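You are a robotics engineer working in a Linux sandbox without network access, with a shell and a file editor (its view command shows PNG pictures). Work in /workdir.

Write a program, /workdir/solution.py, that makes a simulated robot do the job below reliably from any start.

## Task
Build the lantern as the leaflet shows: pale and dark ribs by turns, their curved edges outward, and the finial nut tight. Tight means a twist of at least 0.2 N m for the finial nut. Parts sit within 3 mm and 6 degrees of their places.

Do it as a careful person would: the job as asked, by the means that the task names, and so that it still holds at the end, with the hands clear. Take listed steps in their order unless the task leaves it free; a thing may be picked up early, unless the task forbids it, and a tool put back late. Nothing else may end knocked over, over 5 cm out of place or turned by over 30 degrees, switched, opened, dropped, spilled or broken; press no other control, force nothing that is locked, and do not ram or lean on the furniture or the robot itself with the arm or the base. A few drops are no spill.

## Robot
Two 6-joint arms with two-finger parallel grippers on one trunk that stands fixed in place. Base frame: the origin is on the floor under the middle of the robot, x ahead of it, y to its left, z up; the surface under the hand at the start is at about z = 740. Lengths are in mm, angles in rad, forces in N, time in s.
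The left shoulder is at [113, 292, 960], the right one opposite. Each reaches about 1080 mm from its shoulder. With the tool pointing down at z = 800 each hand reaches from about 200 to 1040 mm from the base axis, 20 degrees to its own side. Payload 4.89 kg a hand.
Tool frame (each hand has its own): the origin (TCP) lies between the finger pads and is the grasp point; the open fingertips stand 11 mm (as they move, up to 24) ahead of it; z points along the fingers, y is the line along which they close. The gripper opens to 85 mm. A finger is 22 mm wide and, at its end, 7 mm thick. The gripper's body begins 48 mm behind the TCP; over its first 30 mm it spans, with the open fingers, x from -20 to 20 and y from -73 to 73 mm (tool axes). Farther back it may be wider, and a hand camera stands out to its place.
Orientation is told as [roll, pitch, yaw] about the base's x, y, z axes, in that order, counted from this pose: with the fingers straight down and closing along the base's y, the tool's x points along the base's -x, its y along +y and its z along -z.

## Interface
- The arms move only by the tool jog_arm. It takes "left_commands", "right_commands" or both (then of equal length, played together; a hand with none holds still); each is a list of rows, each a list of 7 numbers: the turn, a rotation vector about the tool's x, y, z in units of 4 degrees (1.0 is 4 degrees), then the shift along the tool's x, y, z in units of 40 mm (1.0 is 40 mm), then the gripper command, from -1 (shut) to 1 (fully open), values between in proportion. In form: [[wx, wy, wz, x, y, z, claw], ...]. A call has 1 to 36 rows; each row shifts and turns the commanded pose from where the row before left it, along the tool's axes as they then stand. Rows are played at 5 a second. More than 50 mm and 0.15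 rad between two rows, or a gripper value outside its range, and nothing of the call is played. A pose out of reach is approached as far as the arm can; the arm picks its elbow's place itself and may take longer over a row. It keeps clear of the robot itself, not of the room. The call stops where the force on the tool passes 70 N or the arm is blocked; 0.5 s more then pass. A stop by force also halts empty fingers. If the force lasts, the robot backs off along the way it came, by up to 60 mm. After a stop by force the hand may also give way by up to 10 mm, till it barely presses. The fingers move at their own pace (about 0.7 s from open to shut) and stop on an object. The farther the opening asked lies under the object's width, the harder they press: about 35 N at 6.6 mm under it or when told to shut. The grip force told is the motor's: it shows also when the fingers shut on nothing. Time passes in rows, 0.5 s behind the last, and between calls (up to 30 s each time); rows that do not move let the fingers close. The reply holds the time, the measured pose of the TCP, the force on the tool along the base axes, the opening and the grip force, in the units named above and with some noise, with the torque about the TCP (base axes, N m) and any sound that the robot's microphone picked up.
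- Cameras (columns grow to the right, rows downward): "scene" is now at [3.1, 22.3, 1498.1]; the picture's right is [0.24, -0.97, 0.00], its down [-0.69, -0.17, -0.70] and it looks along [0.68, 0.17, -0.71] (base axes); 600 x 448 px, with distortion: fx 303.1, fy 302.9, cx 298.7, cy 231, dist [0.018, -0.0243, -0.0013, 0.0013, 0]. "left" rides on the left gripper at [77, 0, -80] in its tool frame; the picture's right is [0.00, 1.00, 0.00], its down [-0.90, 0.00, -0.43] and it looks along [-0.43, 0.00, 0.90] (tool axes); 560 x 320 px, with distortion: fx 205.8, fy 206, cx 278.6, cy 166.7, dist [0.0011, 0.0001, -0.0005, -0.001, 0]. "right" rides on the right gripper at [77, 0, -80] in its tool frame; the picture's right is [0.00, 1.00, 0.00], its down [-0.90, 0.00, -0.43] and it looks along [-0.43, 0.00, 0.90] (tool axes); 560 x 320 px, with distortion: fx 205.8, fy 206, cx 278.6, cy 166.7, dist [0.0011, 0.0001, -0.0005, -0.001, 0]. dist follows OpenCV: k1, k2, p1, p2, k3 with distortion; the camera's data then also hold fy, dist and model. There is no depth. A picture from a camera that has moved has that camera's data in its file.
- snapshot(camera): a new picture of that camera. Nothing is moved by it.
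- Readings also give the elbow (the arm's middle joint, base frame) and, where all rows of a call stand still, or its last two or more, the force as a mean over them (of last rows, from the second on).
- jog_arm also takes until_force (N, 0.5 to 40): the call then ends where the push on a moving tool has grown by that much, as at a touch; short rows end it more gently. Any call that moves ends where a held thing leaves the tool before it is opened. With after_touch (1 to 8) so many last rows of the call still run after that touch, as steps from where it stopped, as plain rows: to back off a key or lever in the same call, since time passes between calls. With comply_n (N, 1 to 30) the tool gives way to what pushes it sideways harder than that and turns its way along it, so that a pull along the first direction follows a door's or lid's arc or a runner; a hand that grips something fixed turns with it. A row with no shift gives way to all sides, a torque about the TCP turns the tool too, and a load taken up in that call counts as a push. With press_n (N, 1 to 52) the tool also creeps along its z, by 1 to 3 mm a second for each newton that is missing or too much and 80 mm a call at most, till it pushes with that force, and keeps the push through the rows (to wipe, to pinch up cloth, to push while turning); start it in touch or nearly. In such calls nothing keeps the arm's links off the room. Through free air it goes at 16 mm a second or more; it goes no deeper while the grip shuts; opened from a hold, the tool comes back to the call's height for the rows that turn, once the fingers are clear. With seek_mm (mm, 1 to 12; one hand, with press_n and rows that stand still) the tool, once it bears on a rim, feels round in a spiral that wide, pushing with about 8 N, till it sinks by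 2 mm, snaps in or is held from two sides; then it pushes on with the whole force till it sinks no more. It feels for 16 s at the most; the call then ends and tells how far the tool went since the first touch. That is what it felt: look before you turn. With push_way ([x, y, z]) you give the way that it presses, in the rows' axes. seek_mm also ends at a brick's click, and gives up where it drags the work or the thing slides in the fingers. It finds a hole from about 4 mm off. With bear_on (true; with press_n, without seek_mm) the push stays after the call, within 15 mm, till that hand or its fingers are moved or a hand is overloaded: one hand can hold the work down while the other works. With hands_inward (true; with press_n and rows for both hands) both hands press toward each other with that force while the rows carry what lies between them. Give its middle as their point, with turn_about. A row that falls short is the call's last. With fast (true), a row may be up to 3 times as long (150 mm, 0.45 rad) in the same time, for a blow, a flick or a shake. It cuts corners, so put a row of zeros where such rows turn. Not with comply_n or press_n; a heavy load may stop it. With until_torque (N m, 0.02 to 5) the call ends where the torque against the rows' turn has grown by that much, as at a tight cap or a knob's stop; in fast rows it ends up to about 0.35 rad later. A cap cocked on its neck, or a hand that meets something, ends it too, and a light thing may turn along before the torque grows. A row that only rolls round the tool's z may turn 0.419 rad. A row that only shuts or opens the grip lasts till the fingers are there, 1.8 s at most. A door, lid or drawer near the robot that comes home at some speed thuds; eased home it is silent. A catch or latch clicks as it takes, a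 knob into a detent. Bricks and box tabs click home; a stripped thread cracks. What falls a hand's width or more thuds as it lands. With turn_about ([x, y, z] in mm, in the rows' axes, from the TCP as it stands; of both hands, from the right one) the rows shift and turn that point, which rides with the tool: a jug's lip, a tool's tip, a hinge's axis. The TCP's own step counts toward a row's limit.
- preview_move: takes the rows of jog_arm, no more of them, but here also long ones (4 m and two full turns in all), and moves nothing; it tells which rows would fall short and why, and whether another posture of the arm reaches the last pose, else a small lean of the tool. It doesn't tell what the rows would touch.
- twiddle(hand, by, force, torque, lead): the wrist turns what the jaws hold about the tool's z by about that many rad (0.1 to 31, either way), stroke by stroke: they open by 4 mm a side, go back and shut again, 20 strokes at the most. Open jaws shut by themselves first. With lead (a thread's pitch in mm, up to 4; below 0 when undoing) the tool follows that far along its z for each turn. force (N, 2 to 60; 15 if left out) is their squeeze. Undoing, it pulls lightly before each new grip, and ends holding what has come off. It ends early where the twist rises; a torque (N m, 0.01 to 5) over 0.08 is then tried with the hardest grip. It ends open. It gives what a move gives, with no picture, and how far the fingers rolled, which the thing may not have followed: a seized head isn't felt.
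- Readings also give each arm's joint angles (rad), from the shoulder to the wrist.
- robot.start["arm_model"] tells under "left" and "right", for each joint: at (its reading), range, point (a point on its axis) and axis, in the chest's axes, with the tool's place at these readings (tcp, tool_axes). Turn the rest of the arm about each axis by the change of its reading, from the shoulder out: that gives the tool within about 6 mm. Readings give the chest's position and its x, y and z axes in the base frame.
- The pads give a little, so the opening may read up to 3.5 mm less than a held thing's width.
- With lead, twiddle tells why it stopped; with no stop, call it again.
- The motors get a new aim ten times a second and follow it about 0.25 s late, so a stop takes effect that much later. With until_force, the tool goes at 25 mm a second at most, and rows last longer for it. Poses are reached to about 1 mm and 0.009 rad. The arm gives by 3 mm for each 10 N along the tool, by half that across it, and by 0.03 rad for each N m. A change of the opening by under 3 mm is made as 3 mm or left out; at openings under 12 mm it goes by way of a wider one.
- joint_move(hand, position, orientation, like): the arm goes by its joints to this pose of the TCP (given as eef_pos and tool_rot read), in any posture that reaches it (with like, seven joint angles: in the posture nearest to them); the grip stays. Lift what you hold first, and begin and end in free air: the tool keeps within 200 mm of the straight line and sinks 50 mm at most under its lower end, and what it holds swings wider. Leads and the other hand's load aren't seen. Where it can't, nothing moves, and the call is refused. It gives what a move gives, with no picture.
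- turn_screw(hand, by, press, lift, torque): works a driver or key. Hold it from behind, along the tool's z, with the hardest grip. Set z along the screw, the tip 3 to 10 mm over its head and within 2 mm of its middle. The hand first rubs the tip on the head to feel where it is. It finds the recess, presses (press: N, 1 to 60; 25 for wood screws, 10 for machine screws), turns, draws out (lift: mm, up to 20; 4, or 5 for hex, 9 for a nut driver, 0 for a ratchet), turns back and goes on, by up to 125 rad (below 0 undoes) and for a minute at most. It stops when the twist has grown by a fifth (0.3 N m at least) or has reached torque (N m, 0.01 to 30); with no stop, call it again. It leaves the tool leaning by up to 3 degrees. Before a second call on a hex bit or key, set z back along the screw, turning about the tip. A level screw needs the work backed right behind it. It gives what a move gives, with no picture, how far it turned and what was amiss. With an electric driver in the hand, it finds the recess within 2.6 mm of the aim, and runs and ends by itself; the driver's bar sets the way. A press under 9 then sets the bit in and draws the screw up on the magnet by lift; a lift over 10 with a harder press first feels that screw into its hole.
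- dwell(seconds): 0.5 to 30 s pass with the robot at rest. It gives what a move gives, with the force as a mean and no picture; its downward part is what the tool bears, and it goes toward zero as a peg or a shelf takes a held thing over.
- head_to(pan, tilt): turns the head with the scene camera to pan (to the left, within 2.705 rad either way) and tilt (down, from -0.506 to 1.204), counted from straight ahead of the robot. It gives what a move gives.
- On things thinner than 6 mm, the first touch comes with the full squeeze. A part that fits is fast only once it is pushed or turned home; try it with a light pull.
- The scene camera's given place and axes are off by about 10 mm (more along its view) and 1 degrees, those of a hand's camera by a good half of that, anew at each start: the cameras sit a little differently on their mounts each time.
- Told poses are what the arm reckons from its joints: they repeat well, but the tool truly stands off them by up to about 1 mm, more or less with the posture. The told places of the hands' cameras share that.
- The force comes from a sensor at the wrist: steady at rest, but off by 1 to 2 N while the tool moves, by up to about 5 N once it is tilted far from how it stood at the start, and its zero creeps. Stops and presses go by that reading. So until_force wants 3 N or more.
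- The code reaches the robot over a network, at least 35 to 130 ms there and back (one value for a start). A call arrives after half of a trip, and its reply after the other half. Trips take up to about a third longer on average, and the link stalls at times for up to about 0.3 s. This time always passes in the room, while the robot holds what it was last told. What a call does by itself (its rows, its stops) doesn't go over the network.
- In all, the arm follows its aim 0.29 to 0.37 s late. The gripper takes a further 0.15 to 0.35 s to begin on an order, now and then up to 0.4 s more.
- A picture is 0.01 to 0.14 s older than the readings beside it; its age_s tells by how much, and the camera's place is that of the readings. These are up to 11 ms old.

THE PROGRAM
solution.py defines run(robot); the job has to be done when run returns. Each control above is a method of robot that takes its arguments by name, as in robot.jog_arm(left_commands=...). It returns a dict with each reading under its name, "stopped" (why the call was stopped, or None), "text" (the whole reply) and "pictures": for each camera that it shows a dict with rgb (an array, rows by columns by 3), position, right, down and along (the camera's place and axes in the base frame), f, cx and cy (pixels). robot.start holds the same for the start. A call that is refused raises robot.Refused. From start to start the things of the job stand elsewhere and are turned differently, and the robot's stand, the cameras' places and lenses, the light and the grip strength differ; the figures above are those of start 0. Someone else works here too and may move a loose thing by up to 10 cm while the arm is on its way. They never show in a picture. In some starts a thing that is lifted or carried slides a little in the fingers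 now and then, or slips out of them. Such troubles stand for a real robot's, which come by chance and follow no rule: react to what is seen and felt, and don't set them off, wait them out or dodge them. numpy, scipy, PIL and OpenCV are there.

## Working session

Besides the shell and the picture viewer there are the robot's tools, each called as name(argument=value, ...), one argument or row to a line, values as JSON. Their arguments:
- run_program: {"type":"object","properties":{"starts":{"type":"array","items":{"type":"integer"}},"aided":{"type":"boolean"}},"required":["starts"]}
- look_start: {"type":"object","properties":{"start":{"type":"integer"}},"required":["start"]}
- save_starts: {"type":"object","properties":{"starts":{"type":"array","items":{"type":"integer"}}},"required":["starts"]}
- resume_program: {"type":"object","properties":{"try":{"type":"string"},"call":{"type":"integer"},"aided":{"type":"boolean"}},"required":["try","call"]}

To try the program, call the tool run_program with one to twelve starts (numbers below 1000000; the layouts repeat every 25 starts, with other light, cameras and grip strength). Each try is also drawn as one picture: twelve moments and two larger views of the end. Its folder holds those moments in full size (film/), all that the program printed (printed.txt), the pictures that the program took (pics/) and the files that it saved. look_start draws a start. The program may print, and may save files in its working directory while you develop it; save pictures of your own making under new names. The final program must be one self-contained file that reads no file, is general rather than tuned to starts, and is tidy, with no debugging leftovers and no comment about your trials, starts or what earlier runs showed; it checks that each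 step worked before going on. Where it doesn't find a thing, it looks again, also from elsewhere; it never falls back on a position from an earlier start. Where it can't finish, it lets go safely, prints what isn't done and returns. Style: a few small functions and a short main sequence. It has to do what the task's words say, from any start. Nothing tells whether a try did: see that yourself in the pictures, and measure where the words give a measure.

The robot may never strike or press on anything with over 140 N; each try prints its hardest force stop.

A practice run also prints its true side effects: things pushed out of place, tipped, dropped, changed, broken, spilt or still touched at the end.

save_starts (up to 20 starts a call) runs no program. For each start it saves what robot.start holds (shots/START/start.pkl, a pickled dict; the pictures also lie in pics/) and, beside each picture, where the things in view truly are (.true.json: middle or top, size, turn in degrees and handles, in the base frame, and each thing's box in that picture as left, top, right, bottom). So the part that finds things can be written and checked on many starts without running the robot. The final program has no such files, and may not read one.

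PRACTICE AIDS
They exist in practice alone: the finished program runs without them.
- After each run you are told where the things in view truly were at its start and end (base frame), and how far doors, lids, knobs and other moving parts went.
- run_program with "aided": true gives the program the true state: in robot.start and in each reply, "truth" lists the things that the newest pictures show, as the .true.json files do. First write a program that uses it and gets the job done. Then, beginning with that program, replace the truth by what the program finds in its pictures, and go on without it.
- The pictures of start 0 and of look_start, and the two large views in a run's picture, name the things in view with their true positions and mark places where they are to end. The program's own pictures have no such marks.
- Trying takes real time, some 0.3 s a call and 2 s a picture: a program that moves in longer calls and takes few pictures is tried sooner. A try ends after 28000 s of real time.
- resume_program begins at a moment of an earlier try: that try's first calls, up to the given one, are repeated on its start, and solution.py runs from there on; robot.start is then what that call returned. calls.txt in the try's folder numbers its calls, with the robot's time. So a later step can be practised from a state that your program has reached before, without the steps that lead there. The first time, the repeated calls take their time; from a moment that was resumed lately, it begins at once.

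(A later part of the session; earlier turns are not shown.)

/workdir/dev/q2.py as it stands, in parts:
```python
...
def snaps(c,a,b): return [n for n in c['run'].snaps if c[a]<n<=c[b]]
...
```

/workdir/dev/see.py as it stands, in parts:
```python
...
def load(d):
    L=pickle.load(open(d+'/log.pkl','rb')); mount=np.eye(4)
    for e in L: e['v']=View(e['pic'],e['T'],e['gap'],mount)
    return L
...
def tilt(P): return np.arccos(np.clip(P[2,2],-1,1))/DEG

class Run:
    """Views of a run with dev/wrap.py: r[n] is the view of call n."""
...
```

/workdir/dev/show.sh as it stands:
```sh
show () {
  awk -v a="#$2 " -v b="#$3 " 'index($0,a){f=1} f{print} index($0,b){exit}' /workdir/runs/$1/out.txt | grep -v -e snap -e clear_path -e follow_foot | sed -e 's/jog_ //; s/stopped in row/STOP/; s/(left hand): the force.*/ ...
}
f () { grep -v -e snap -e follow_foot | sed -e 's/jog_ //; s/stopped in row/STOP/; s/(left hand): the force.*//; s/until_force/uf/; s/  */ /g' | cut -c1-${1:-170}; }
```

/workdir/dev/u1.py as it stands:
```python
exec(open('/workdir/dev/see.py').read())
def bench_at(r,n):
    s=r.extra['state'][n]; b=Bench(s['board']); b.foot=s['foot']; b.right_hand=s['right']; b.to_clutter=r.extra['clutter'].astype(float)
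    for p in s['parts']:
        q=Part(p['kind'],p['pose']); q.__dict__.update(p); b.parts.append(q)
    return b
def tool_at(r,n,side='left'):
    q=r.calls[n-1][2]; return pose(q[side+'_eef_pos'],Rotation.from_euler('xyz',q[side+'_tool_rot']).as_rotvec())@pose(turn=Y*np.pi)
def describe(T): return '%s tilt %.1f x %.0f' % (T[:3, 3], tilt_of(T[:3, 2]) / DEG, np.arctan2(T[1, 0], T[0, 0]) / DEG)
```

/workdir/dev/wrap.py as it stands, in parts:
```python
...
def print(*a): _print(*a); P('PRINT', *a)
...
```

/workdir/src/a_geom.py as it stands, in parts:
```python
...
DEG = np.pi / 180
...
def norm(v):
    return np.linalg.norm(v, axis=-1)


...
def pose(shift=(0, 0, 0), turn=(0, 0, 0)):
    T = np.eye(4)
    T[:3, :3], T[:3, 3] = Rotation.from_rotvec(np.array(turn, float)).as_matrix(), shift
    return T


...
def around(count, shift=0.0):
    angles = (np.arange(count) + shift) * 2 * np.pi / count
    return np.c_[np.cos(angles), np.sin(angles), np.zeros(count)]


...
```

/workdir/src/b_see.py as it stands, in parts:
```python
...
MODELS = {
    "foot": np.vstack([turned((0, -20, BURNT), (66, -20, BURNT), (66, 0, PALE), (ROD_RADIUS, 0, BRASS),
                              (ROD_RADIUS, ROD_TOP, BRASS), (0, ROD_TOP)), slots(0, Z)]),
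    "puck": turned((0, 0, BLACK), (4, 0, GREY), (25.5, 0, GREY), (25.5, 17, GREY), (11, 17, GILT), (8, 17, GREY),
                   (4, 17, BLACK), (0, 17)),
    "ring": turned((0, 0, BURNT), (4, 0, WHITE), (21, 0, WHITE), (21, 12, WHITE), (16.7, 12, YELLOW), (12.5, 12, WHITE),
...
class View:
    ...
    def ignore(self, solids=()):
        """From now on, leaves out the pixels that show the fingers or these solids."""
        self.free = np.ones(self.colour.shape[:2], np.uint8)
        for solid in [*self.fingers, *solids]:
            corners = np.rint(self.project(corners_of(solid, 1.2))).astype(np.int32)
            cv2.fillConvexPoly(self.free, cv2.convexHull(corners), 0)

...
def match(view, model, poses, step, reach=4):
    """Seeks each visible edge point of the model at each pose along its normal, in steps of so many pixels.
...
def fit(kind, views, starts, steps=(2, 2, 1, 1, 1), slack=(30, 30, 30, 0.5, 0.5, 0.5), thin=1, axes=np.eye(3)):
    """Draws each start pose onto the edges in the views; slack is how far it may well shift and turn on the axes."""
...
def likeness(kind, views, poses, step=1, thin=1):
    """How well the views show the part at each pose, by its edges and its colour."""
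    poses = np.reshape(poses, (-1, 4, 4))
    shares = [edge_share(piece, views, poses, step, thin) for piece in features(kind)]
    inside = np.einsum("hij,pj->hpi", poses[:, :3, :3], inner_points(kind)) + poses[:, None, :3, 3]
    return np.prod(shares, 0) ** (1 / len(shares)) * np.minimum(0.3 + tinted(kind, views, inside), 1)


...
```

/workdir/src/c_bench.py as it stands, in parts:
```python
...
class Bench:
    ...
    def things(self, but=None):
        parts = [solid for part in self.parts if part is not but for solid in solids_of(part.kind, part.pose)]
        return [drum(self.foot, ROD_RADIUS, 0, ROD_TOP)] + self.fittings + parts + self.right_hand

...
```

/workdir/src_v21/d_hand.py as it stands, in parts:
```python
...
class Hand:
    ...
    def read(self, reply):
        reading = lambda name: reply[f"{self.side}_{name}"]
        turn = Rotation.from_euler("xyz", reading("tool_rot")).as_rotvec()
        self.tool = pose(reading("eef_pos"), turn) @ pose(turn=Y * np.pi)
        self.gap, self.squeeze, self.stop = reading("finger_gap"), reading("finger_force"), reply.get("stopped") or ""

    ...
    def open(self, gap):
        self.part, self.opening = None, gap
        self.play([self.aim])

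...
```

run_program(
  starts=[353,345,355,350,354,356,357,358],
  aided=true,
)

```text
start 353: the program ran to its end; ended at 1088 s after 421 calls; force stops 0; side effects: none; picture: runs/023_start353/film.png
truly, at the start (base frame, mm): battery puck middle [894.0, 368.0, 758.0], turned 136.0 degrees; lamp ring middle [620.0, 151.0, 756.0], turned 148.0 degrees; tube shade middle [935.0, 303.0, 799.0], turned -140.0 degrees; pale rib middle [879.0, 505.0, 813.0], turned 45.0 degrees; dark rib middle [549.0, 104.0, 813.0], turned -135.0 degrees; pale rib middle [584.0, 68.0, 813.0], turned -135.0 degrees; dark rib middle [915.0, 469.0, 813.0], turned 45.0 degrees; pale rib middle [985.0, 398.0, 813.0], turned 45.0 degrees; dark rib middle [514.0, 139.0, 813.0], turned -135.0 degrees; pale rib middle [620.0, 33.0, 813.0], turned -135.0 degrees; dark rib middle [950.0, 434.0, 813.0], turned 45.0 degrees; slotted crown middle [752.0, 80.0, 760.0], turned 117.0 degrees; lantern roof middle [919.0, 179.0, 751.0], turned -108.0 degrees; finial nut middle [540.0, 271.0, 752.0], turned 169.0 degrees; address label middle [525.0, -108.0, 815.0], turned -135.0 degrees; label feeder middle [559.0, -142.0, 777.0], turned -135.0 degrees
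truly, at the end (base frame, mm): tube shade middle [727.0, 291.0, 825.0], turned -153.0 degrees; pale rib middle [728.0, 344.0, 823.0], turned 90.0 degrees; dark rib middle [690.0, 252.0, 823.0], turned -135.0 degrees; pale rib middle [728.0, 236.0, 823.0], turned -90.0 degrees; dark rib middle [766.0, 252.0, 823.0], turned -45.0 degrees; pale rib middle [782.0, 290.0, 823.0], turned 0.0 degrees; dark rib middle [691.0, 328.0, 823.0], turned 135.0 degrees; pale rib middle [675.0, 290.0, 823.0], turned -180.0 degrees; dark rib middle [766.0, 328.0, 823.0], turned 45.0 degrees; slotted crown middle [728.0, 290.0, 886.0], turned 135.0 degrees; lantern roof middle [728.0, 290.0, 907.0], turned -103.0 degrees; finial nut middle [728.0, 290.0, 930.0], turned 179.0 degrees; lantern foot middle [728.0, 290.0, 840.0], turned -135.0 degrees; lantern kit board middle [753.0, 265.0, 753.0], turned -135.0 degrees; address label middle [525.0, -108.0, 815.0], turned -135.0 degrees; label feeder middle [559.0, -142.0, 777.0], turned -135.0 degrees
The nut: it slipped out of the fingers.
The lantern is built and its nut is tight.
t 1088.1 calls 420

start 345: the program ran to its end; ended at 1455 s after 662 calls; force stops 2, the hardest at 79 N; side effects: none; picture: runs/023_start345/film.png
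truly, at the start (base frame, mm): battery puck middle [827.0, 525.0, 758.0], turned -98.0 degrees; lamp ring middle [531.0, 253.0, 753.0], turned 5.0 degrees; tube shade middle [922.0, 332.0, 799.0], turned -52.0 degrees; pale rib middle [879.0, 505.0, 813.0], turned 45.0 degrees; dark rib middle [549.0, 104.0, 813.0], turned -135.0 degrees; pale rib middle [584.0, 68.0, 813.0], turned -135.0 degrees; dark rib middle [915.0, 469.0, 813.0], turned 45.0 degrees; pale rib middle [985.0, 398.0, 813.0], turned 45.0 degrees; dark rib middle [514.0, 139.0, 813.0], turned -135.0 degrees; pale rib middle [620.0, 33.0, 813.0], turned -135.0 degrees; dark rib middle [950.0, 434.0, 813.0], turned 45.0 degrees; slotted crown middle [706.0, -9.0, 758.0], turned 49.0 degrees; lantern roof middle [975.0, 273.0, 758.0], turned 137.0 degrees; finial nut middle [583.0, 165.0, 762.0], turned -135.0 degrees; address label middle [525.0, -108.0, 815.0], turned -135.0 degrees; label feeder middle [559.0, -142.0, 777.0], turned -135.0 degrees
truly, at the end (base frame, mm): tube shade middle [729.0, 290.0, 825.0], turned -134.0 degrees; dark rib middle [691.0, 252.0, 823.0], turned -136.0 degrees; pale rib middle [728.0, 236.0, 823.0], turned -90.0 degrees; dark rib middle [766.0, 252.0, 823.0], turned -45.0 degrees; pale rib middle [782.0, 290.0, 823.0], turned 0.0 degrees; dark rib middle [690.0, 328.0, 823.0], turned 135.0 degrees; pale rib middle [675.0, 290.0, 823.0], turned 180.0 degrees; slotted crown middle [728.0, 290.0, 886.0], turned 90.0 degrees; lantern roof middle [728.0, 289.0, 907.0], turned 175.0 degrees; finial nut middle [649.0, 255.0, 762.0], turned -92.0 degrees; dice pack middle [1103.0, 481.0, 749.0], turned -131.0 degrees; badge tin middle [1160.0, 424.0, 748.0],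 turned -145.0 degrees; lead plug middle [1202.0, 617.0, 747.0], turned -135.0 degrees; address label middle [525.0, -108.0, 815.0], turned -135.0 degrees; label feeder middle [559.0, -142.0, 777.0], turned -135.0 degrees
The shade: it slipped out of the fingers.
The shade: it slipped out of the fingers.
The nut: it slipped out of the fingers.
The nut: the right hand met something on its way to it.
The nut: the right hand met something on its way to it.
The nut: the right hand met something on its way to it.
The nut: the right hand met something on its way to it.
The nut: the right hand met something on its way to it.
The nut: it slipped out of the fingers.
The nut: the right hand was held up.
The nut: the right hand was held up.
The nut: there is no way to grip it.
The nut: there is no way to grip it.
The nut: there is no way to grip it.
The nut: there is no way to grip it.
The nut: there is no way to grip it.
The nut: there is no way to grip it.
Stopped: the nut doesn't get to its place. Not mounted: nut.
t 1454.9 calls 661

start 355: the program ran to its end; ended at 1056 s after 397 calls; force stops 0; side effects: none; picture: runs/023_start355/film.png
truly, at the start (base frame, mm): battery puck middle [851.0, 414.0, 758.0], turned -25.0 degrees; lamp ring middle [576.0, 309.0, 752.0], turned 19.0 degrees; tube shade middle [853.0, 247.0, 799.0], turned -159.0 degrees; pale rib middle [915.0, 540.0, 813.0], turned 45.0 degrees; dark rib middle [584.0, 139.0, 813.0], turned -135.0 degrees; pale rib middle [620.0, 104.0, 813.0], turned -135.0 degrees; dark rib middle [950.0, 505.0, 813.0], turned 45.0 degrees; pale rib middle [1021.0, 434.0, 813.0], turned 45.0 degrees; dark rib middle [549.0, 174.0, 813.0], turned -135.0 degrees; pale rib middle [655.0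, 68.0, 813.0], turned -135.0 degrees; dark rib middle [985.0, 469.0, 813.0], turned 45.0 degrees; slotted crown middle [744.0, 168.0, 760.0], turned -135.0 degrees; lantern roof middle [1068.0, 366.0, 758.0], turned -34.0 degrees; finial nut middle [651.0, 250.0, 762.0], turned 35.0 degrees; address label middle [561.0, -73.0, 815.0], turned -135.0 degrees; label feeder middle [595.0, -107.0, 777.0], turned -135.0 degrees
truly, at the end (base frame, mm): tube shade middle [763.0, 326.0, 825.0], turned -155.0 degrees; pale rib middle [762.0, 379.0, 823.0], turned 91.0 degrees; dark rib middle [726.0, 287.0, 823.0], turned -134.0 degrees; pale rib middle [764.0, 272.0, 823.0], turned -89.0 degrees; dark rib middle [802.0, 288.0, 823.0], turned -44.0 degrees; dark rib middle [725.0, 363.0, 823.0], turned 136.0 degrees; pale rib middle [710.0, 325.0, 823.0], turned -179.0 degrees; dark rib middle [801.0, 364.0, 823.0], turned 46.0 degrees; slotted crown middle [763.0, 326.0, 886.0], turned -134.0 degrees; lantern roof middle [763.0, 325.0, 907.0], turned -25.0 degrees; finial nut middle [763.0, 325.0, 930.0], turned 29.0 degrees; lantern foot middle [763.0, 325.0, 840.0], turned -134.0 degrees; lantern kit board middle [788.0, 301.0, 753.0], turned -135.0 degrees
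The dark rib: it doesn't go down to its place.
The nut: the fingers didn't shut on it.
The nut: it slipped out of the fingers.
The lantern is built and its nut is tight.
t 1056.1 calls 396

start 350: the program ran to its end; ended at 1072 s after 400 calls; force stops 0; side effects: none; picture: runs/023_start350/film.png
truly, at the start (base frame, mm): battery puck middle [802.0, 482.0, 758.0], turned 50.0 degrees; lamp ring middle [581.0, 283.0, 756.0], turned -13.0 degrees; tube shade middle [960.0, 216.0, 789.0], turned 27.0 degrees; pale rib middle [879.0, 505.0, 813.0], turned 45.0 degrees; dark rib middle [549.0, 104.0, 813.0], turned -135.0 degrees; pale rib middle [584.0, 68.0, 813.0], turned -135.0 degrees; dark rib middle [915.0, 469.0, 813.0], turned 45.0 degrees; pale rib middle [985.0, 398.0, 813.0], turned 45.0 degrees; dark rib middle [514.0, 139.0, 813.0], turned -135.0 degrees; pale rib middle [620.0, 33.0, 813.0], turned -135.0 degrees; dark rib middle [950.0, 434.0, 813.0], turned 45.0 degrees; slotted crown middle [709.0, 133.0, 760.0], turned -135.0 degrees; lantern roof middle [874.0, 166.0, 758.0], turned 84.0 degrees; finial nut middle [616.0, 227.0, 762.0], turned -40.0 degrees; address label middle [525.0, -108.0, 815.0], turned -135.0 degrees; label feeder middle [559.0, -142.0, 777.0], turned -135.0 degrees
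truly, at the end (base frame, mm): tube shade middle [727.0, 291.0, 825.0], turned 41.0 degrees; pale rib middle [729.0, 344.0, 823.0], turned 90.0 degrees; dark rib middle [691.0, 252.0, 823.0], turned -134.0 degrees; pale rib middle [729.0, 237.0, 823.0], turned -90.0 degrees; dark rib middle [767.0, 253.0, 823.0], turned -45.0 degrees; pale rib middle [782.0, 290.0, 823.0], turned 0.0 degrees; dark rib middle [691.0, 328.0, 823.0], turned 135.0 degrees; pale rib middle [675.0, 290.0, 823.0], turned -180.0 degrees; dark rib middle [767.0, 328.0, 823.0], turned 45.0 degrees; slotted crown middle [729.0, 290.0, 886.0], turned -135.0 degrees; lantern roof middle [729.0, 290.0, 907.0], turned 110.0 degrees; finial nut middle [729.0, 290.0, 930.0], turned 160.0 degrees; lantern foot middle [729.0, 290.0, 840.0], turned -135.0 degrees; lantern kit board middle [753.0, 265.0, 753.0], turned -135.0 degrees; address label middle [525.0, -108.0, 815.0], turned -135.0 degrees; label feeder middle [559.0, -142.0, 777.0], turned -135.0 degrees
The dark rib: it doesn't go down to its place.
The nut: it slipped out of the fingers.
The lantern is built and its nut is tight.
t 1072.1 calls 399

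start 354: the program ran to its end; ended at 1640 s after 721 calls; force stops 0; side effects: none; picture: runs/023_start354/film.png
truly, at the start (base frame, mm): battery puck middle [863.0, 423.0, 758.0], turned 130.0 degrees; lamp ring middle [612.0, 338.0, 752.0], turned 178.0 degrees; tube shade middle [931.0, 349.0, 799.0], turned -21.0 degrees; pale rib middle [879.0, 505.0, 813.0], turned 45.0 degrees; dark rib middle [549.0, 104.0, 813.0], turned -135.0 degrees; pale rib middle [584.0, 68.0, 813.0], turned -135.0 degrees; dark rib middle [915.0, 469.0, 813.0], turned 45.0 degrees; pale rib middle [985.0, 398.0, 813.0], turned 45.0 degrees; dark rib middle [514.0, 139.0, 813.0], turned -135.0 degrees; pale rib middle [620.0, 33.0, 813.0], turned -135.0 degrees; dark rib middle [950.0, 434.0, 813.0], turned 45.0 degrees; slotted crown middle [771.0, 42.0, 757.0], turned -56.0 degrees; lantern roof middle [893.0, 178.0, 757.0], turned 57.0 degrees; finial nut middle [525.0, 220.0, 762.0], turned 104.0 degrees; address label middle [525.0, -108.0, 815.0], turned -135.0 degrees; label feeder middle [559.0, -142.0, 777.0], turned -135.0 degrees
truly, at the end (base frame, mm): tube shade middle [726.0, 291.0, 825.0], turned -25.0 degrees; dark rib middle [689.0, 326.0, 823.0], turned 137.0 degrees; pale rib middle [726.0, 343.0, 823.0], turned 92.0 degrees; dark rib middle [766.0, 253.0, 823.0], turned -43.0 degrees; pale rib middle [729.0, 236.0, 823.0], turned -88.0 degrees; dark rib middle [691.0, 250.0, 823.0], turned -133.0 degrees; pale rib middle [674.0, 288.0, 823.0], turned -178.0 degrees; slotted crown middle [728.0, 289.0, 886.0], turned 2.0 degrees; lantern roof middle [727.0, 289.0, 907.0], turned -117.0 degrees; finial nut middle [525.0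, 220.0, 762.0], turned 104.0 degrees; lantern foot middle [727.0, 289.0, 840.0], turned -133.0 degrees; lantern kit board middle [753.0, 265.0, 753.0], turned -135.0 degrees; address label middle [525.0, -108.0, 815.0], turned -135.0 degrees; label feeder middle [559.0, -142.0, 777.0], turned -135.0 degrees
The pale rib: it doesn't go down to its place.
The dark rib: it doesn't go down to its place.
The roof: the fingers didn't shut on it.
Stopped: the roof doesn't get to its place. Not mounted: roof, nut.
t 1639.7 calls 721

start 356: the program ran to its end; ended at 976 s after 382 calls; force stops 0; side effects: none; picture: runs/023_start356/film.png
truly, at the start (base frame, mm): battery puck middle [743.0, 476.0, 755.0], turned 113.0 degrees; lamp ring middle [491.0, 24.0, 752.0], turned -144.0 degrees; tube shade middle [1055.0, 269.0, 769.0], turned -134.0 degrees; pale rib middle [879.0, 505.0, 813.0], turned 45.0 degrees; dark rib middle [549.0, 104.0, 813.0], turned -135.0 degrees; pale rib middle [584.0, 68.0, 813.0], turned -135.0 degrees; dark rib middle [915.0, 469.0, 813.0], turned 45.0 degrees; pale rib middle [985.0, 398.0, 813.0], turned 45.0 degrees; dark rib middle [514.0, 139.0, 813.0], turned -135.0 degrees; pale rib middle [620.0, 33.0, 813.0], turned -135.0 degrees; dark rib middle [950.0, 434.0, 813.0], turned 45.0 degrees; slotted crown middle [738.0, 74.0, 760.0], turned 126.0 degrees; lantern roof middle [919.0, 351.0, 761.0], turned -120.0 degrees; finial nut middle [502.0, 206.0, 762.0], turned -90.0 degrees; address label middle [525.0, -108.0, 815.0], turned -135.0 degrees; label feeder middle [559.0, -142.0, 777.0], turned -135.0 degrees
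truly, at the end (base frame, mm): tube shade middle [727.0, 290.0, 825.0], turned -164.0 degrees; pale rib middle [728.0, 344.0, 823.0], turned 91.0 degrees; dark rib middle [690.0, 328.0, 823.0], turned 135.0 degrees; pale rib middle [729.0, 237.0, 823.0], turned -89.0 degrees; dark rib middle [767.0, 253.0, 823.0], turned -44.0 degrees; dark rib middle [691.0, 252.0, 823.0], turned -135.0 degrees; pale rib middle [675.0, 290.0, 823.0], turned -180.0 degrees; dark rib middle [766.0, 329.0, 823.0], turned 46.0 degrees; slotted crown middle [728.0, 290.0, 886.0], turned 135.0 degrees; lantern roof middle [728.0, 291.0, 907.0], turned -121.0 degrees; finial nut middle [728.0, 291.0, 930.0], turned -94.0 degrees; lantern foot middle [728.0, 291.0, 840.0], turned -134.0 degrees; lantern kit board middle [753.0, 265.0, 753.0], turned -135.0 degrees; address label middle [525.0, -108.0, 815.0], turned -135.0 degrees; label feeder middle [559.0, -142.0, 777.0], turned -135.0 degrees
The ring: the fingers didn't shut on it.
The dark rib: it doesn't go down to its place.
The nut: it slipped out of the fingers.
The lantern is built and its nut is tight.
t 976.2 calls 381

start 357: the program ran to its end; ended at 1070 s after 389 calls; force stops 0; side effects: none; picture: runs/023_start357/film.png
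truly, at the start (base frame, mm): battery puck middle [869.0, 333.0, 758.0], turned -17.0 degrees; lamp ring middle [536.0, 188.0, 753.0], turned -173.0 degrees; tube shade middle [930.0, 265.0, 799.0], turned -135.0 degrees; pale rib middle [915.0, 469.0, 813.0], turned 45.0 degrees; dark rib middle [584.0, 68.0, 813.0], turned -135.0 degrees; pale rib middle [620.0, 33.0, 813.0], turned -135.0 degrees; dark rib middle [950.0, 434.0, 813.0], turned 45.0 degrees; pale rib middle [1021.0, 363.0, 813.0], turned 45.0 degrees; dark rib middle [549.0, 104.0, 813.0], turned -135.0 degrees; pale rib middle [655.0, -2.0, 813.0], turned -135.0 degrees; dark rib middle [985.0, 398.0, 813.0], turned 45.0 degrees; slotted crown middle [884.0, 109.0, 758.0], turned 31.0 degrees; lantern roof middle [1055.0, 274.0, 757.0], turned -103.0 degrees; finial nut middle [657.0, 165.0, 762.0], turned 105.0 degrees; address label middle [561.0, -144.0, 815.0], turned -135.0 degrees; label feeder middle [595.0, -177.0, 777.0], turned -135.0 degrees
truly, at the end (base frame, mm): tube shade middle [763.0, 254.0, 825.0], turned -116.0 degrees; pale rib middle [765.0, 308.0, 823.0], turned 88.0 degrees; dark rib middle [727.0, 294.0, 823.0], turned 133.0 degrees; pale rib middle [761.0, 201.0, 823.0], turned -92.0 degrees; dark rib middle [800.0, 216.0, 823.0], turned -46.0 degrees; pale rib middle [817.0, 254.0, 823.0], turned -2.0 degrees; dark rib middle [724.0, 218.0, 823.0], turned -136.0 degrees; pale rib middle [710.0, 256.0, 823.0], turned 178.0 degrees; slotted crown middle [763.0, 255.0, 886.0], turned 43.0 degrees; lantern roof middle [763.0, 255.0, 907.0], turned -64.0 degrees; finial nut middle [763.0, 255.0, 930.0], turned 91.0 degrees; lantern foot middle [763.0, 255.0, 840.0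], turned -137.0 degrees; lantern kit board middle [789.0, 230.0, 753.0], turned -135.0 degrees; address label middle [561.0, -144.0, 815.0], turned -135.0 degrees; label feeder middle [595.0, -177.0, 777.0], turned -135.0 degrees
The dark rib: it doesn't go down to its place.
The nut: it slipped out of the fingers.
The lantern is built and its nut is tight.
t 1070.3 calls 388

start 358: the program ran to its end; ended at 1132 s after 557 calls; force stops 1, the hardest at 105 N; side effects: none; picture: runs/023_start358/film.png
truly, at the start (base frame, mm): battery puck middle [883.0, 432.0, 758.0], turned 130.0 degrees; lamp ring middle [723.0, 517.0, 753.0], turned 134.0 degrees; tube shade middle [1093.0, 415.0, 789.0], turned -167.0 degrees; pale rib middle [879.0, 575.0, 813.0], turned 45.0 degrees; dark rib middle [549.0, 174.0, 813.0], turned -135.0 degrees; pale rib middle [584.0, 139.0, 813.0], turned -135.0 degrees; dark rib middle [915.0, 540.0, 813.0], turned 45.0 degrees; pale rib middle [985.0, 469.0, 813.0], turned 45.0 degrees; dark rib middle [514.0, 210.0, 813.0], turned -135.0 degrees; pale rib middle [620.0, 104.0, 813.0], turned -135.0 degrees; dark rib middle [950.0, 505.0, 813.0], turned 45.0 degrees; slotted crown middle [784.0, 163.0, 759.0], turned -47.0 degrees; lantern roof middle [921.0, 329.0, 761.0], turned 91.0 degrees; finial nut middle [606.0, 293.0, 762.0], turned -101.0 degrees; address label middle [525.0, -37.0, 815.0], turned -135.0 degrees; label feeder middle [559.0, -71.0, 777.0], turned -135.0 degrees
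truly, at the end (base frame, mm): tube shade middle [729.0, 363.0, 825.0], turned -148.0 degrees; dark rib middle [691.0, 323.0, 823.0], turned -135.0 degrees; pale rib middle [730.0, 308.0, 823.0], turned -89.0 degrees; dark rib middle [767.0, 324.0, 823.0], turned -45.0 degrees; dark rib middle [690.0, 399.0, 823.0], turned 135.0 degrees; pale rib middle [675.0, 361.0, 823.0], turned -179.0 degrees; slotted crown middle [729.0, 362.0, 886.0], turned 1.0 degrees; lantern roof middle [729.0, 361.0, 907.0], turned 86.0 degrees; finial nut middle [680.0, 176.0, 762.0], turned 161.0 degrees; dice pack middle [1103.0, 552.0, 749.0], turned -131.0 degrees; badge tin middle [1160.0, 495.0, 748.0], turned -145.0 degrees; lead plug middle [1202.0, 688.0, 747.0], turned -135.0 degrees
The pale rib: it doesn't go down to its place.
The nut: it slipped out of the fingers.
The nut: the right hand was held up.
The nut: the right hand was held up.
The nut: there is no way to grip it.
The nut: there is no way to grip it.
The nut: there is no way to grip it.
The nut: there is no way to grip it.
The nut: there is no way to grip it.
The nut: there is no way to grip it.
The nut: there is no way to grip it.
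The nut: there is no way to grip it.
The nut: there is no way to grip it.
The nut: there is no way to grip it.
The nut: there is no way to grip it.
The nut: there is no way to grip it.
Stopped: the nut doesn't get to its place. Not mounted: nut.
t 1132.0 calls 556
```

```bash
cd /workdir; . dev/show.sh; awk '/^mount roof/{f=1} f' runs/023_start354/out.txt | grep -v -e snap -e clear_path | grep -v "^    #" | cut -c1-170 | head -60
```

```text
mount roof
find roof
  follow_foot (0.1s) [724.2 285.1 772. ] tilt 6.4 x -138 board [728.1 290.3]
  recognise (0.1s) roof 0.80 [890.9 180.3 745.8] tilt 12.1 x 2 ERR [-0.6  0.6 -0.4] true tilt 12 yaw 57.0
  plan_seating (0.1s) lean 10 width 58 open 78 at [894.  176.7 767.8] tilt 177.7 x 137
take roof
  shift_of (0.0s) roof 0.1 edges 0.78 ERR [-0.6  0.6 -0.4] true tilt 12 yaw 57.0
PRINT The roof: the fingers didn't shut on it.
recover roof
find roof
  follow_foot (0.1s) [724.2 285.1 772. ] tilt 6.4 x -138 board [728.1 290.3]
  recognise (0.1s) roof 0.08 [890.9 180.3 745.8] tilt 12.1 x 2 ERR [-52.6  23.6   5.6] true tilt 0 yaw 66.0
  seek_out (0.2s) roof 0.85 [944.7 154.9 739.4] tilt 0.3 x -2 ERR [-0.3 -0.2 -0.6] true tilt 0 yaw 66.0
  follow_foot (0.1s) [724.2 285.1 772. ] tilt 6.4 x -138 board [728.1 290.3]
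  recognise (0.1s) roof 0.85 [945.  155.2 739.7] tilt 0.0 x 3 ERR [ 0.   0.2 -0.3] true tilt 0 yaw 66.0
  recognise (0.2s) roof 0.87 [945.1 155.2 739.7] tilt 0.0 x 6 ERR [ 0.1  0.2 -0.3] true tilt 0 yaw 66.0
  look_closer (0.5s) roof [945.1 155.2 739.7] tilt 0.0 x 6 ERR [ 0.1  0.2 -0.3] true tilt 0 yaw 66.0
  plan_seating (0.4s) lean 15 width 58 open 78 at [945.1 155.2 762.7] tilt 165.0 x 141
take roof
  shift_of (0.0s) roof 0.2 edges 0.80 ERR [ 0.1  0.2 -0.3] true tilt 0 yaw 66.0
put
  look_in_hand (0.0s) [724.5 284.6 950.6] tilt 6.0 x 87 ERR [-0.2 -0.3 -0.5] true tilt 7 yaw 144.0
lower
  look_in_hand (0.1s) [724.1 285.  930. ] tilt 6.1 x 87 ERR [ 0.4  0.1 -2.1] true tilt 7 yaw 144.0
find roof
  follow_foot (0.1s) [724.2 285.1 772. ] tilt 6.4 x -138 board [728.1 290.3]
  recognise (0.1s) roof 0.74 [727.8 290.8 895.9] tilt 0.0 x -141 ERR [-0.2  0.8 -0.1] true tilt 0 yaw 145.0
  recognise (0.2s) roof 0.78 [727.7 290.8 896.1] tilt 0.0 x -159 ERR [-0.3  0.8  0.1] true tilt 0 yaw 145.0
  look_closer (0.5s) roof [727.7 290.8 896.1] tilt 0.0 x -159 ERR [-0.3  0.8  0.1] true tilt 0 yaw 145.0
  plan_seating (0.1s) lean 0 width 58 open 78 at [727.7 290.8 916.9] tilt 180.0 x -129
take roof
  shift_of (0.0s) roof 0.7 edges 0.67 ERR [-0.3  0.8  0.1] true tilt 0 yaw 145.0
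put
  look_in_hand (0.0s) [724.  284.6 951.5] tilt 5.7 x 177 ERR [ 0.3 -0.4 -0.5] true tilt 6 yaw 121.0
lower
  look_in_hand (0.0s) [724.2 285.5 930.5] tilt 6.1 x 177 ERR [-0.5 -0.4 -0.6] true tilt 7 yaw 121.0
  look_in_hand (0.0s) [727.2 290.  913.2] tilt 4.8 x 177 ERR [-0.9 -0.  -0.8] true tilt 4 yaw 121.0
find roof
  follow_foot (0.1s) [724.2 285.1 772. ] tilt 6.4 x -138 board [728.1 290.3]
  recognise (0.1s) roof 0.73 [728.3 291.1 895.8] tilt 0.0 x 163 ERR [ 0.3  0.1 -0.2] true tilt 0 yaw 122.0
  recognise (0.1s) roof 0.77 [727.9 291.  896.1] tilt 0.0 x -123 ERR [-0.1 -0.   0.1] true tilt 0 yaw 122.0
  look_closer (0.4s) roof [727.9 291.  896.1] tilt 0.0 x -123 ERR [-0.1 -0.   0.1] true tilt 0 yaw 122.0
  plan_seating (0.1s) lean 0 width 58 open 78 at [727.9 291.  916.9] tilt 180.0 x -123
take roof
  shift_of (0.0s) roof 0.5 edges 0.69 ERR [-0.1 -0.   0.1] true tilt 0 yaw 122.0
put
  look_in_hand (0.0s) [724.  284.9 950.9] tilt 6.1 x 177 ERR [ 0.2  0.1 -1.1] true tilt 6 yaw 62.0
lower
  look_in_hand (0.0s) [723.6 285.  930.6] tilt 6.5 x 177 ERR [-0.1  0.2 -0.5] true tilt 7 yaw 62.0
find roof
  follow_foot (0.1s) [724.2 285.1 772. ] tilt 6.4 x -138 board [728.1 290.3]
  recognise (0.1s) roof 0.74 [728.  291.2 895.7] tilt 0.0 x -179 ERR [ 0.   0.2 -0.3] true tilt 0 yaw 62.0
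  recognise (0.1s) roof 0.72 [727.8 291.2 896. ] tilt 0.0 x -139 ERR [-0.2  0.2  0. ] true tilt 0 yaw 62.0
  look_closer (0.5s) roof [727.8 291.2 896. ] tilt 0.0 x -139 ERR [-0.2  0.2  0. ] true tilt 0 yaw 62.0
  plan_seating (0.1s) lean 0 width 58 open 78 at [727.8 291.2 916.9] tilt 180.0 x -124
take roof
  shift_of (0.0s) roof 0.5 edges 0.71 ERR [-0.2  0.2  0. ] true tilt 0 yaw 62.0
put
  look_in_hand (0.0s) [724.3 285.  950.7] tilt 5.8 x 177 ERR [-0.5  0.1 -0.3] true tilt 7 yaw 22.0
lower
```

```bash
cd /workdir; . dev/show.sh; grep -n follow_foot runs/023_start354/out.txt | uniq -f3 | cut -c1-120 | tail -8; awk '/^mount crown/{f=1} /^mount roof/{f=0} f' runs/023_start354/out.txt | grep -v -e clear_path | sed -e 's/jog_ //; s/stopped in row/STOP/; s/(left hand): the force.*//; s/until_force/uf/; s/  */ /g'| cut -c1-150 | head -70; for r in runs/02[013]*/out.txt runs/019*/out.txt; do grep follow_foot $r | grep -v "tilt 0.0" | uniq -f3 | head -3 | sed "s|^|$r|" | cut -c1-130; done
```

```text
267:  follow_foot (0.1s) [728.5 290.3 774.3] tilt 0.0 x -135 board [728.1 290.3]
299:  follow_foot (0.1s) [728.5 290.4 774.3] tilt 0.0 x -135 board [728.1 290.3]
330:  follow_foot (0.1s) [728.4 290.5 774.3] tilt 0.0 x -135 board [728.1 290.3]
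362:  follow_foot (0.1s) [728.4 290.6 774.3] tilt 0.0 x -135 board [728.1 290.3]
397:  follow_foot (0.1s) [728.4 290.5 774.3] tilt 0.0 x -135 board [728.1 290.3]
527:  follow_foot (0.1s) [728.3 290.7 774.3] tilt 0.0 x -135 board [728.1 290.3]
559:  follow_foot (0.1s) [728.2 290.8 774.3] tilt 0.0 x -135 board [728.1 290.3]
608:  follow_foot (0.1s) [724.2 285.1 772. ] tilt 6.4 x -138 board [728.1 290.3]
mount crown
find crown
 #319 t=723 l 9 [777.5 32.5 921.5] F [-0.1 1.2 -0.1] gap 20.1 
 #320 snap
 #321 t=727 l 14 [727.8 -0.7 920.1] F [1.6 2.3 0.6] gap 20.1 
 #322 snap
 follow_foot (0.0s) [728.2 290.8 774.3] tilt 0.0 x -135 board [728.1 290.3]
 recognise (0.1s) crown 0.78 [770. 43.7 745.7] tilt 6.1 x -10 ERR [-0.3 0.9 -1.4] true tilt 6 yaw -56.0
 plan_seating (0.1s) lean 5 width 28 open 48 at [772.3 41.5 778.2] tilt 178.9 x 139
take crown
 #323 t=731 l 16 [774. 40.9 838.7] F [ 0. -0.6 0.6] gap 20.1 
 #324 t=732 l 1 [773.9 40.8 838.8] F [ 0. -0.3 0.8] gap 48.0 
 #325 snap
 shift_of (0.0s) crown 0.6 edges 0.69 ERR [-0.3 0.9 -1.4] true tilt 6 yaw -56.0
 #326 t=736 l 8 {'uf': 8} [773.1 41.8 778.6] F [0.4 0.5 0.1] gap 48.0 
 #327 t=738 l 1 [773.1 41.7 778.8] F [ 0.7 0.2 -0.2] gap 27.6 
 #328 t=740 l 4 {'uf': 20} [772.9 41.7 823.1] F [ 0.3 0.1 -0.9] gap 27.6 
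put
 #329 t=745 l 18 [728.1 290.7 987.3] F [0.8 0.6 0.5] gap 27.6 
 #330 snap
 look_in_hand (0.0s) [728. 290.6 953.2] tilt 0.2 x 45 ERR [-0.1 -0.4 -1.8] true tilt 0 yaw 0.0
lower
 #331 t=747 l 6 {'uf': 6} [728. 290.8 964.2] F [ 0.9 0.6 -0.2] gap 27.6 
 #332 t=751 l 15 {'uf': 6} [728.6 290.9 907.8] F [0.6 0.2 1. ] gap 27.6 STOP 15 
 #333 t=752 l 1 [728.6 290.9 907.8] F [0.8 0.3 0.3] gap 41.5 
 #334 t=755 l 4 {'uf': 15} [722.7 289.4 967.6] F [0.5 0.3 0.1] gap 41.5 
find crown
 #335 t=757 l 4 [ 715.2 287.2 1050.2] F [1.4 0.9 0.1] gap 41.5 
 #336 snap
 #337 t=760 l 10 [ 613.1 320.9 1012.9] F [2.2 1.7 0.1] gap 41.5 
 #338 snap
 follow_foot (0.1s) [728.2 290.8 774.3] tilt 0.0 x -135 board [728.1 290.3]
 recognise (0.1s) crown 0.72 [728.2 290.8 874.3] tilt 0.0 x -135 ERR [ 0.2 -0.2 -1.7] true tilt 0 yaw 0.0
runs/020_start343/out.txt  follow_foot (0.1s) [730.3 294.6 762.1] tilt 7.3 x -131 board [729.  288.9]
runs/020_start343/out.txt  follow_foot (0.1s) [729.5 292.2 766.2] tilt 5.4 x -130 board [729.  288.9]
runs/020_start343/out.txt  follow_foot (0.1s) [729.3 292.3 766.2] tilt 5.4 x -130 board [729.  288.9]
runs/020_start348/out.txt  follow_foot (0.1s) [728.1 359.6 769.7] tilt 5.4 x -137 board [728.7 360.7]
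runs/021_start343/out.txt  follow_foot (0.1s) [720.9 301.9 777.4] tilt 5.7 x -132 board [729.1 289. ]
runs/021_start343/out.txt  follow_foot (0.1s) [728.  292.1 766.5] tilt 5.7 x -137 board [729.1 289. ]
runs/021_start345/out.txt  follow_foot (0.1s) [740.2 286.7 777.6] tilt 3.7 x -141 board [728.6 290.1]
runs/021_start345/out.txt  follow_foot (0.1s) [740.2 286.8 777.6] tilt 3.7 x -141 board [728.6 290.1]
runs/021_start345/out.txt  follow_foot (0.1s) [740.2 287.  777.6] tilt 3.7 x -141 board [728.6 290.1]
runs/021_start349/out.txt  follow_foot (0.1s) [726.7 290.7 768.7] tilt 5.4 x -139 board [728.3 290.7]
runs/021_start350/out.txt  follow_foot (0.1s) [722.4 278.8 776.5] tilt 5.7 x -135 board [727.6 290.7]
runs/021_start355/out.txt  follow_foot (0.1s) [764.6 324.  761.4] tilt 9.7 x -135 board [763.8 325.7]
runs/023_start350/out.txt  follow_foot (0.1s) [711.4 310.8 787.6] tilt 3.7 x -125 board [727.6 290.7]
runs/023_start354/out.txt  follow_foot (0.1s) [724.2 285.1 772. ] tilt 6.4 x -138 board [728.1 290.3]
runs/019_start330/out.txt  follow_foot (0.0s) [764.1 325.6 775.3] -134.97
runs/019_start330/out.txt  follow_foot (0.0s) [764.  325.6 775.3] -134.89
runs/019_start330/out.txt  follow_foot (0.0s) [763.9 325.7 775.3] -134.97
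runs/019_start331/out.txt  follow_foot (0.0s) [728.2 290.1 775.4] -134.89
runs/019_start331/out.txt  follow_foot (0.0s) [728.2 290.  775.4] -134.83
runs/019_start331/out.txt  follow_foot (0.0s) [728.1 289.9 775.4] -134.84
runs/019_start332/out.txt  follow_foot (0.0s) [763.9 255.7 774.5] -134.72
runs/019_start332/out.txt  follow_foot (0.0s) [763.7 255.7 774.5] -135.24
runs/019_start332/out.txt  follow_foot (0.0s) [763.7 255.8 774.5] -136.04
runs/019_start336/out.txt  follow_foot (0.0s) [727.7 361.1 774.2] -135.01
runs/019_start336/out.txt  follow_foot (0.0s) [727.9 361.1 774.2] -135.09
runs/019_start336/out.txt  follow_foot (0.0s) [728.8 361.1 774.2] -134.29
runs/019_start337/out.txt  follow_foot (0.0s) [728.6 290.4 775. ] -134.96
runs/019_start337/out.txt  follow_foot (0.0s) [728.8 290.3 775. ] -135.08
runs/019_start337/out.txt  follow_foot (0.0s) [728.8 290.3 775. ] -134.98
runs/019_start338/out.txt  follow_foot (0.0s) [763.7 325.2 774. ] -134.90
runs/019_start338/out.txt  follow_foot (0.0s) [763.7 325.1 774. ] -134.92
runs/019_start338/out.txt  follow_foot (0.0s) [763.6 324.8 774. ] -135.05
runs/019_start339/out.txt  follow_foot (0.0s) [692.8 395.7 775.2] -134.99
runs/019_start339/out.txt  follow_foot (0.0s) [692.9 395.6 775.2] -134.95
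runs/019_start339/out.txt  follow_foot (0.0s) [693.  395.6 775.2] -135.01
```

```bash
cd /workdir/dev; cat > x1.py <<'EOF'
exec(open('/workdir/dev/u1.py').read())
import re
out=[]
for d in sorted(glob.glob('/workdir/runs/019_*')+glob.glob('/workdir/runs/02[013]_*')):
    r=Run(d); snaps=[]; tr=None; k=0
    if 'state' not in r.extra: continue
    for l in open(d+'/out.txt'):
        m=re.match(r' +#(\d+) snap',l)
        if m:
            snaps.append(int(m[1])); t=next((t for t in r.calls[snaps[-1]-1][2].get('truth') or [] if 'foot' in t['name']),None); tr=t or tr
        if 'follow_foot' in l and snaps[-2] in r.extra['state'] and snaps[-2]==snaps[-1]-2:
            k+=1
            if k>45: break
            b=bench_at(r,snaps[-1]); views=[v for v in (r[snaps[-2]],r[snaps[-1]]) if norm((v.eye-b.foot)[:3,3])<380]
            if not views or tilt(b.foot)>1: continue
            for v in views: v.ignore(b.things()[1:])
            level=b.foot
            starts = [pose(shift) @ level for shift in np.vstack([5 * around(3), 15 * around(8), 32 * around(14)])]
            shoved = fit("foot", views, starts, (3, 2, 2, 1, 1), (30, 30, 1e-3, 1e-5, 1e-5, 0.05))
            shoved = shoved[np.argmax(likeness("foot", views, shoved))]
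            near = fit("foot", views, b.foot, (2, 1, 1), (0.1, 0.1, 1e-3, 1e-5, 1e-5, 0.01))[0]
            s=likeness('foot',views,[near,shoved]); due=sum(match(v,MODELS['foot'],near[None],1,2)[6].sum() for v in views)
            c=np.array(tr['centre'][:2]); yaw=lambda T:(np.arctan2(T[1,0],T[0,0])/DEG-tr['yaw']+22.5)%45-22.5
            out.append((int(d[14:17]),int(d[-3:]),snaps[-1],sum(p.mounted for p in b.parts),len(views),due,*s,norm(b.foot[:2,3]-c),norm(near[:2,3]-c),norm(shoved[:2,3]-c),yaw(b.foot),yaw(near),yaw(shoved),tr['tilt']))
            r.cache.clear()
np.save('foot.npy',out)
EOF
time python3 x1.py; python3 - <<'EOF'
import numpy as np
np.set_printoptions(suppress=True,precision=2,linewidth=170)
R=np.load('/workdir/dev/foot.npy'); print(len(R))
print('run start call mounted nv due s_near s_shoved err_old err_near err_shoved yaw_old yaw_near yaw_shoved tilt')
print(R[(R[:,7]>R[:,6]+.1)&(R[:,7]>.5)|(R[:,9]>2.5)&(R[:,14]<1)][:50])
for lo,hi in ((0,2),(3,6),(7,10),(11,13)):
    m=(R[:,3]>=lo)&(R[:,3]<=hi)&(R[:,8]<5); print(lo,hi,m.sum(),'due',np.percentile(R[m,5],[5,50]),'err old/near',np.percentile(R[m,8],[50,95]),np.percentile(R[m,9],[50,95]),'yaw',np.percentile(abs(R[m,11]),[50,95,100]),np.percentile(abs(R[m,12]),[50,95,100]))
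EOF
```

```text
877
run start call mounted nv due s_near s_shoved err_old err_near err_shoved yaw_old yaw_near yaw_shoved tilt
[[ 19.   330.   366.     4.     1.    57.29   0.13   0.55  38.72  38.72   0.95   0.13   0.26   0.36   4.  ]
 [ 19.   331.   390.    12.     2.    34.99   0.41   0.54   0.2    0.33   1.78  -0.    -0.     0.11   0.  ]
 [ 19.   332.   184.     7.     2.   104.58   0.65   0.77   1.44   1.35   1.04  -0.05  -0.16  -0.22   0.  ]
 [ 19.   332.   261.    10.     2.    85.78   0.19   0.72  11.99  11.91   1.19   0.58   0.28  -0.52   0.  ]
 [ 19.   332.   272.    10.     2.    97.36   0.17   0.8   11.99  11.95   1.21   0.58   0.47  -0.14   0.  ]
 [ 19.   332.   281.    10.     2.    87.58   0.3    0.7   11.99  11.87   1.43   0.58   0.43  -0.42   0.  ]
 [ 19.   332.   290.    10.     2.   108.36   0.25   0.71  11.99  11.76   1.68   0.58   0.35  -0.21   0.  ]
 [ 19.   332.   299.    10.     2.    57.02   0.17   0.75  11.99  11.96   2.07   0.58   0.65   0.7    0.  ]
 [ 19.   332.   308.    10.     2.    52.16   0.17   0.73  11.99  11.96   1.57   0.58   0.68   0.5    0.  ]
 [ 19.   332.   317.    10.     2.    44.05   0.21   0.7   11.99  11.96   1.55   0.58   0.78   0.61   0.  ]
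 [ 19.   332.   326.    10.     2.    94.26   0.25   0.64  11.99  11.85   2.25   0.58   0.9    1.1    0.  ]
 [ 19.   332.   335.    10.     2.    42.89   0.21   0.63  11.99  11.95   1.93   0.58   0.74   1.01   0.  ]
 [ 19.   332.   341.    10.     2.    42.67   0.21   0.62  11.99  11.96   2.12   0.58   0.71   1.08   0.  ]
 [ 19.   336.    75.     2.     2.    44.09   0.57   0.69   0.14   0.77   1.45  -0.09   0.71   0.74   0.  ]
 [ 19.   336.   208.     6.     1.    41.37   0.54   0.7    1.17   1.18   2.7   -1.05  -1.06  -0.2    0.  ]
 [ 19.   338.   498.    13.     2.    51.52   0.57   0.7    1.03   0.91   1.85  -1.21  -1.24  -1.91   0.  ]
 [ 20.   340.   280.    12.     2.    44.26   0.41   0.51   0.61   0.72   3.39   0.12   0.08  -1.42   0.  ]
 [ 20.   345.   260.    11.     2.    36.57   0.46   0.61   0.44   0.53   1.44  -0.48  -0.58  -0.63   0.  ]
 [ 20.   345.   282.    11.     2.    58.44   0.42   0.64   1.43   1.3    1.54  -0.63  -0.69  -0.66   0.  ]
 [ 20.   348.   278.    11.     2.    38.54   0.43   0.62   0.16   0.39   2.03   0.61   0.61  -0.74   0.  ]
 [ 21.   342.   720.    13.     2.    48.11   0.42   0.59   0.95   1.04   4.61  -0.68  -0.61  -1.66   0.  ]
 [ 21.   342.   734.    13.     2.     0.     0.2    0.2    4.6    4.6    2.31  -1.69  -1.69  -1.69   0.  ]
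 [ 21.   342.   740.    13.     2.     0.     0.2    0.2    4.6    4.6    2.31  -1.69  -1.69  -1.69   0.  ]
 [ 21.   342.   746.    13.     2.     0.     0.2    0.2    4.6    4.6    2.31  -1.69  -1.69  -1.69   0.  ]
 [ 21.   343.   376.    11.     2.    36.33   0.39   0.55   1.49   1.5    2.43   1.14   1.14  -0.03   0.  ]
 [ 21.   343.   569.    13.     2.    52.38   0.38   0.53   1.52   1.56   2.12  -0.64  -0.66   3.86   0.  ]
 [ 21.   343.   583.    13.     2.    27.07   0.3    0.53   1.52   1.5    3.32  -0.64  -0.64  -0.61   0.  ]
 [ 21.   345.   241.     8.     2.   111.52   0.18   0.53   7.05   6.91   4.44   6.17   6.77   1.28   4.  ]
 [ 21.   349.   353.    11.     1.    44.17   0.58   0.72   0.28   0.33   1.47   1.46   1.47   1.49   0.  ]
 [ 21.   349.   379.    11.     2.    24.67   0.38   0.51   0.56   0.53   1.19   1.49   1.57  -1.32   0.  ]
 [ 21.   350.   253.    12.     2.    39.25   0.36   0.52   1.9    1.68   0.63  -0.58  -0.58  -0.68   0.  ]
 [ 21.   350.   262.    12.     2.    31.97   0.34   0.52   1.9    1.74   1.03  -0.58  -0.58  -0.67   0.  ]
 [ 21.   350.   410.    13.     1.     0.     0.2    0.35   2.63   2.63  44.39   1.49   1.49  -4.88   0.  ]
 [ 21.   350.   414.    13.     2.    45.87   0.16   0.6    2.63   2.42   2.26   1.49   1.5   -0.79   0.  ]
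 [ 21.   350.   440.    13.     1.    33.11   0.37   0.73   2.3    2.21   2.37  -0.79  -0.76  -0.79   0.  ]
 [ 21.   351.   292.    12.     2.    18.23   0.51   0.61   1.47   1.44   0.51   0.36   0.36   0.36   0.  ]
 [ 21.   351.   346.    13.     2.    66.81   0.46   0.58   1.49   1.43   2.31   0.36   0.36   0.6    0.  ]
 [ 21.   351.   355.    13.     1.    28.09   0.57   0.71   1.49   1.44   1.54   0.36   0.36   0.36   0.  ]
 [ 21.   351.   359.    13.     1.    29.59   0.39   0.59   1.44   1.38   3.92   0.36   0.36   0.37   0.  ]
 [ 21.   351.   381.    13.     1.     0.     0.2    0.37   3.9    3.9   12.34   0.37   0.37   0.69   0.  ]
 [ 21.   351.   402.    13.     1.    26.93   0.49   0.73   3.9    3.85   1.92   0.37   0.37   0.32   0.  ]
 [ 23.   345.    71.     2.     2.     8.46   0.19   0.5    0.56   0.61   2.35  -0.04  -0.15  -0.93   0.  ]
 [ 23.   345.   344.    13.     1.    32.98   0.58   0.71   0.76   0.72   1.72  -0.36  -0.36  -0.49   0.  ]
 [ 23.   345.   464.    13.     1.    26.65   0.6    0.73   0.6    0.55   1.78  -0.36  -0.36  -0.36   0.  ]
 [ 23.   350.   279.    11.     2.    24.75   0.45   0.58   1.3    1.19   0.49  -0.07  -0.06   0.2    0.  ]
 [ 23.   355.   285.    11.     2.    27.33   0.44   0.59   0.38   0.24   0.67  -0.02   0.01   0.32   0.  ]
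 [ 23.   356.   319.    12.     2.    52.35   0.48   0.59   0.62   0.5    0.82  -0.55  -0.54  -0.38   0.  ]
 [ 23.   357.   363.    13.     1.    29.41   0.58   0.71   0.39   0.35   2.17   0.51   0.51   0.51   0.  ]]
0 2 255 due [  0.   197.53] err old/near [0.59 1.58] [0.6  1.53] yaw [0.1  0.36 1.04] [0.11 0.39 1.04]
3 6 152 due [ 32.12 155.13] err old/near [0.78 2.51] [0.76 2.68] yaw [0.19 1.05 1.43] [0.21 0.69 1.37]
7 10 140 due [13.22 99.85] err old/near [0.58 1.6 ] [0.55 1.57] yaw [0.29 1.34 2.32] [0.3  1.21 2.32]
11 13 285 due [ 0.   29.31] err old/near [0.63 2.33] [0.66 2.33] yaw [0.61 2.3  2.55] [0.61 2.3  2.55]
real	1m26.399s
user	1m24.940s
sys	0m1.166s
```

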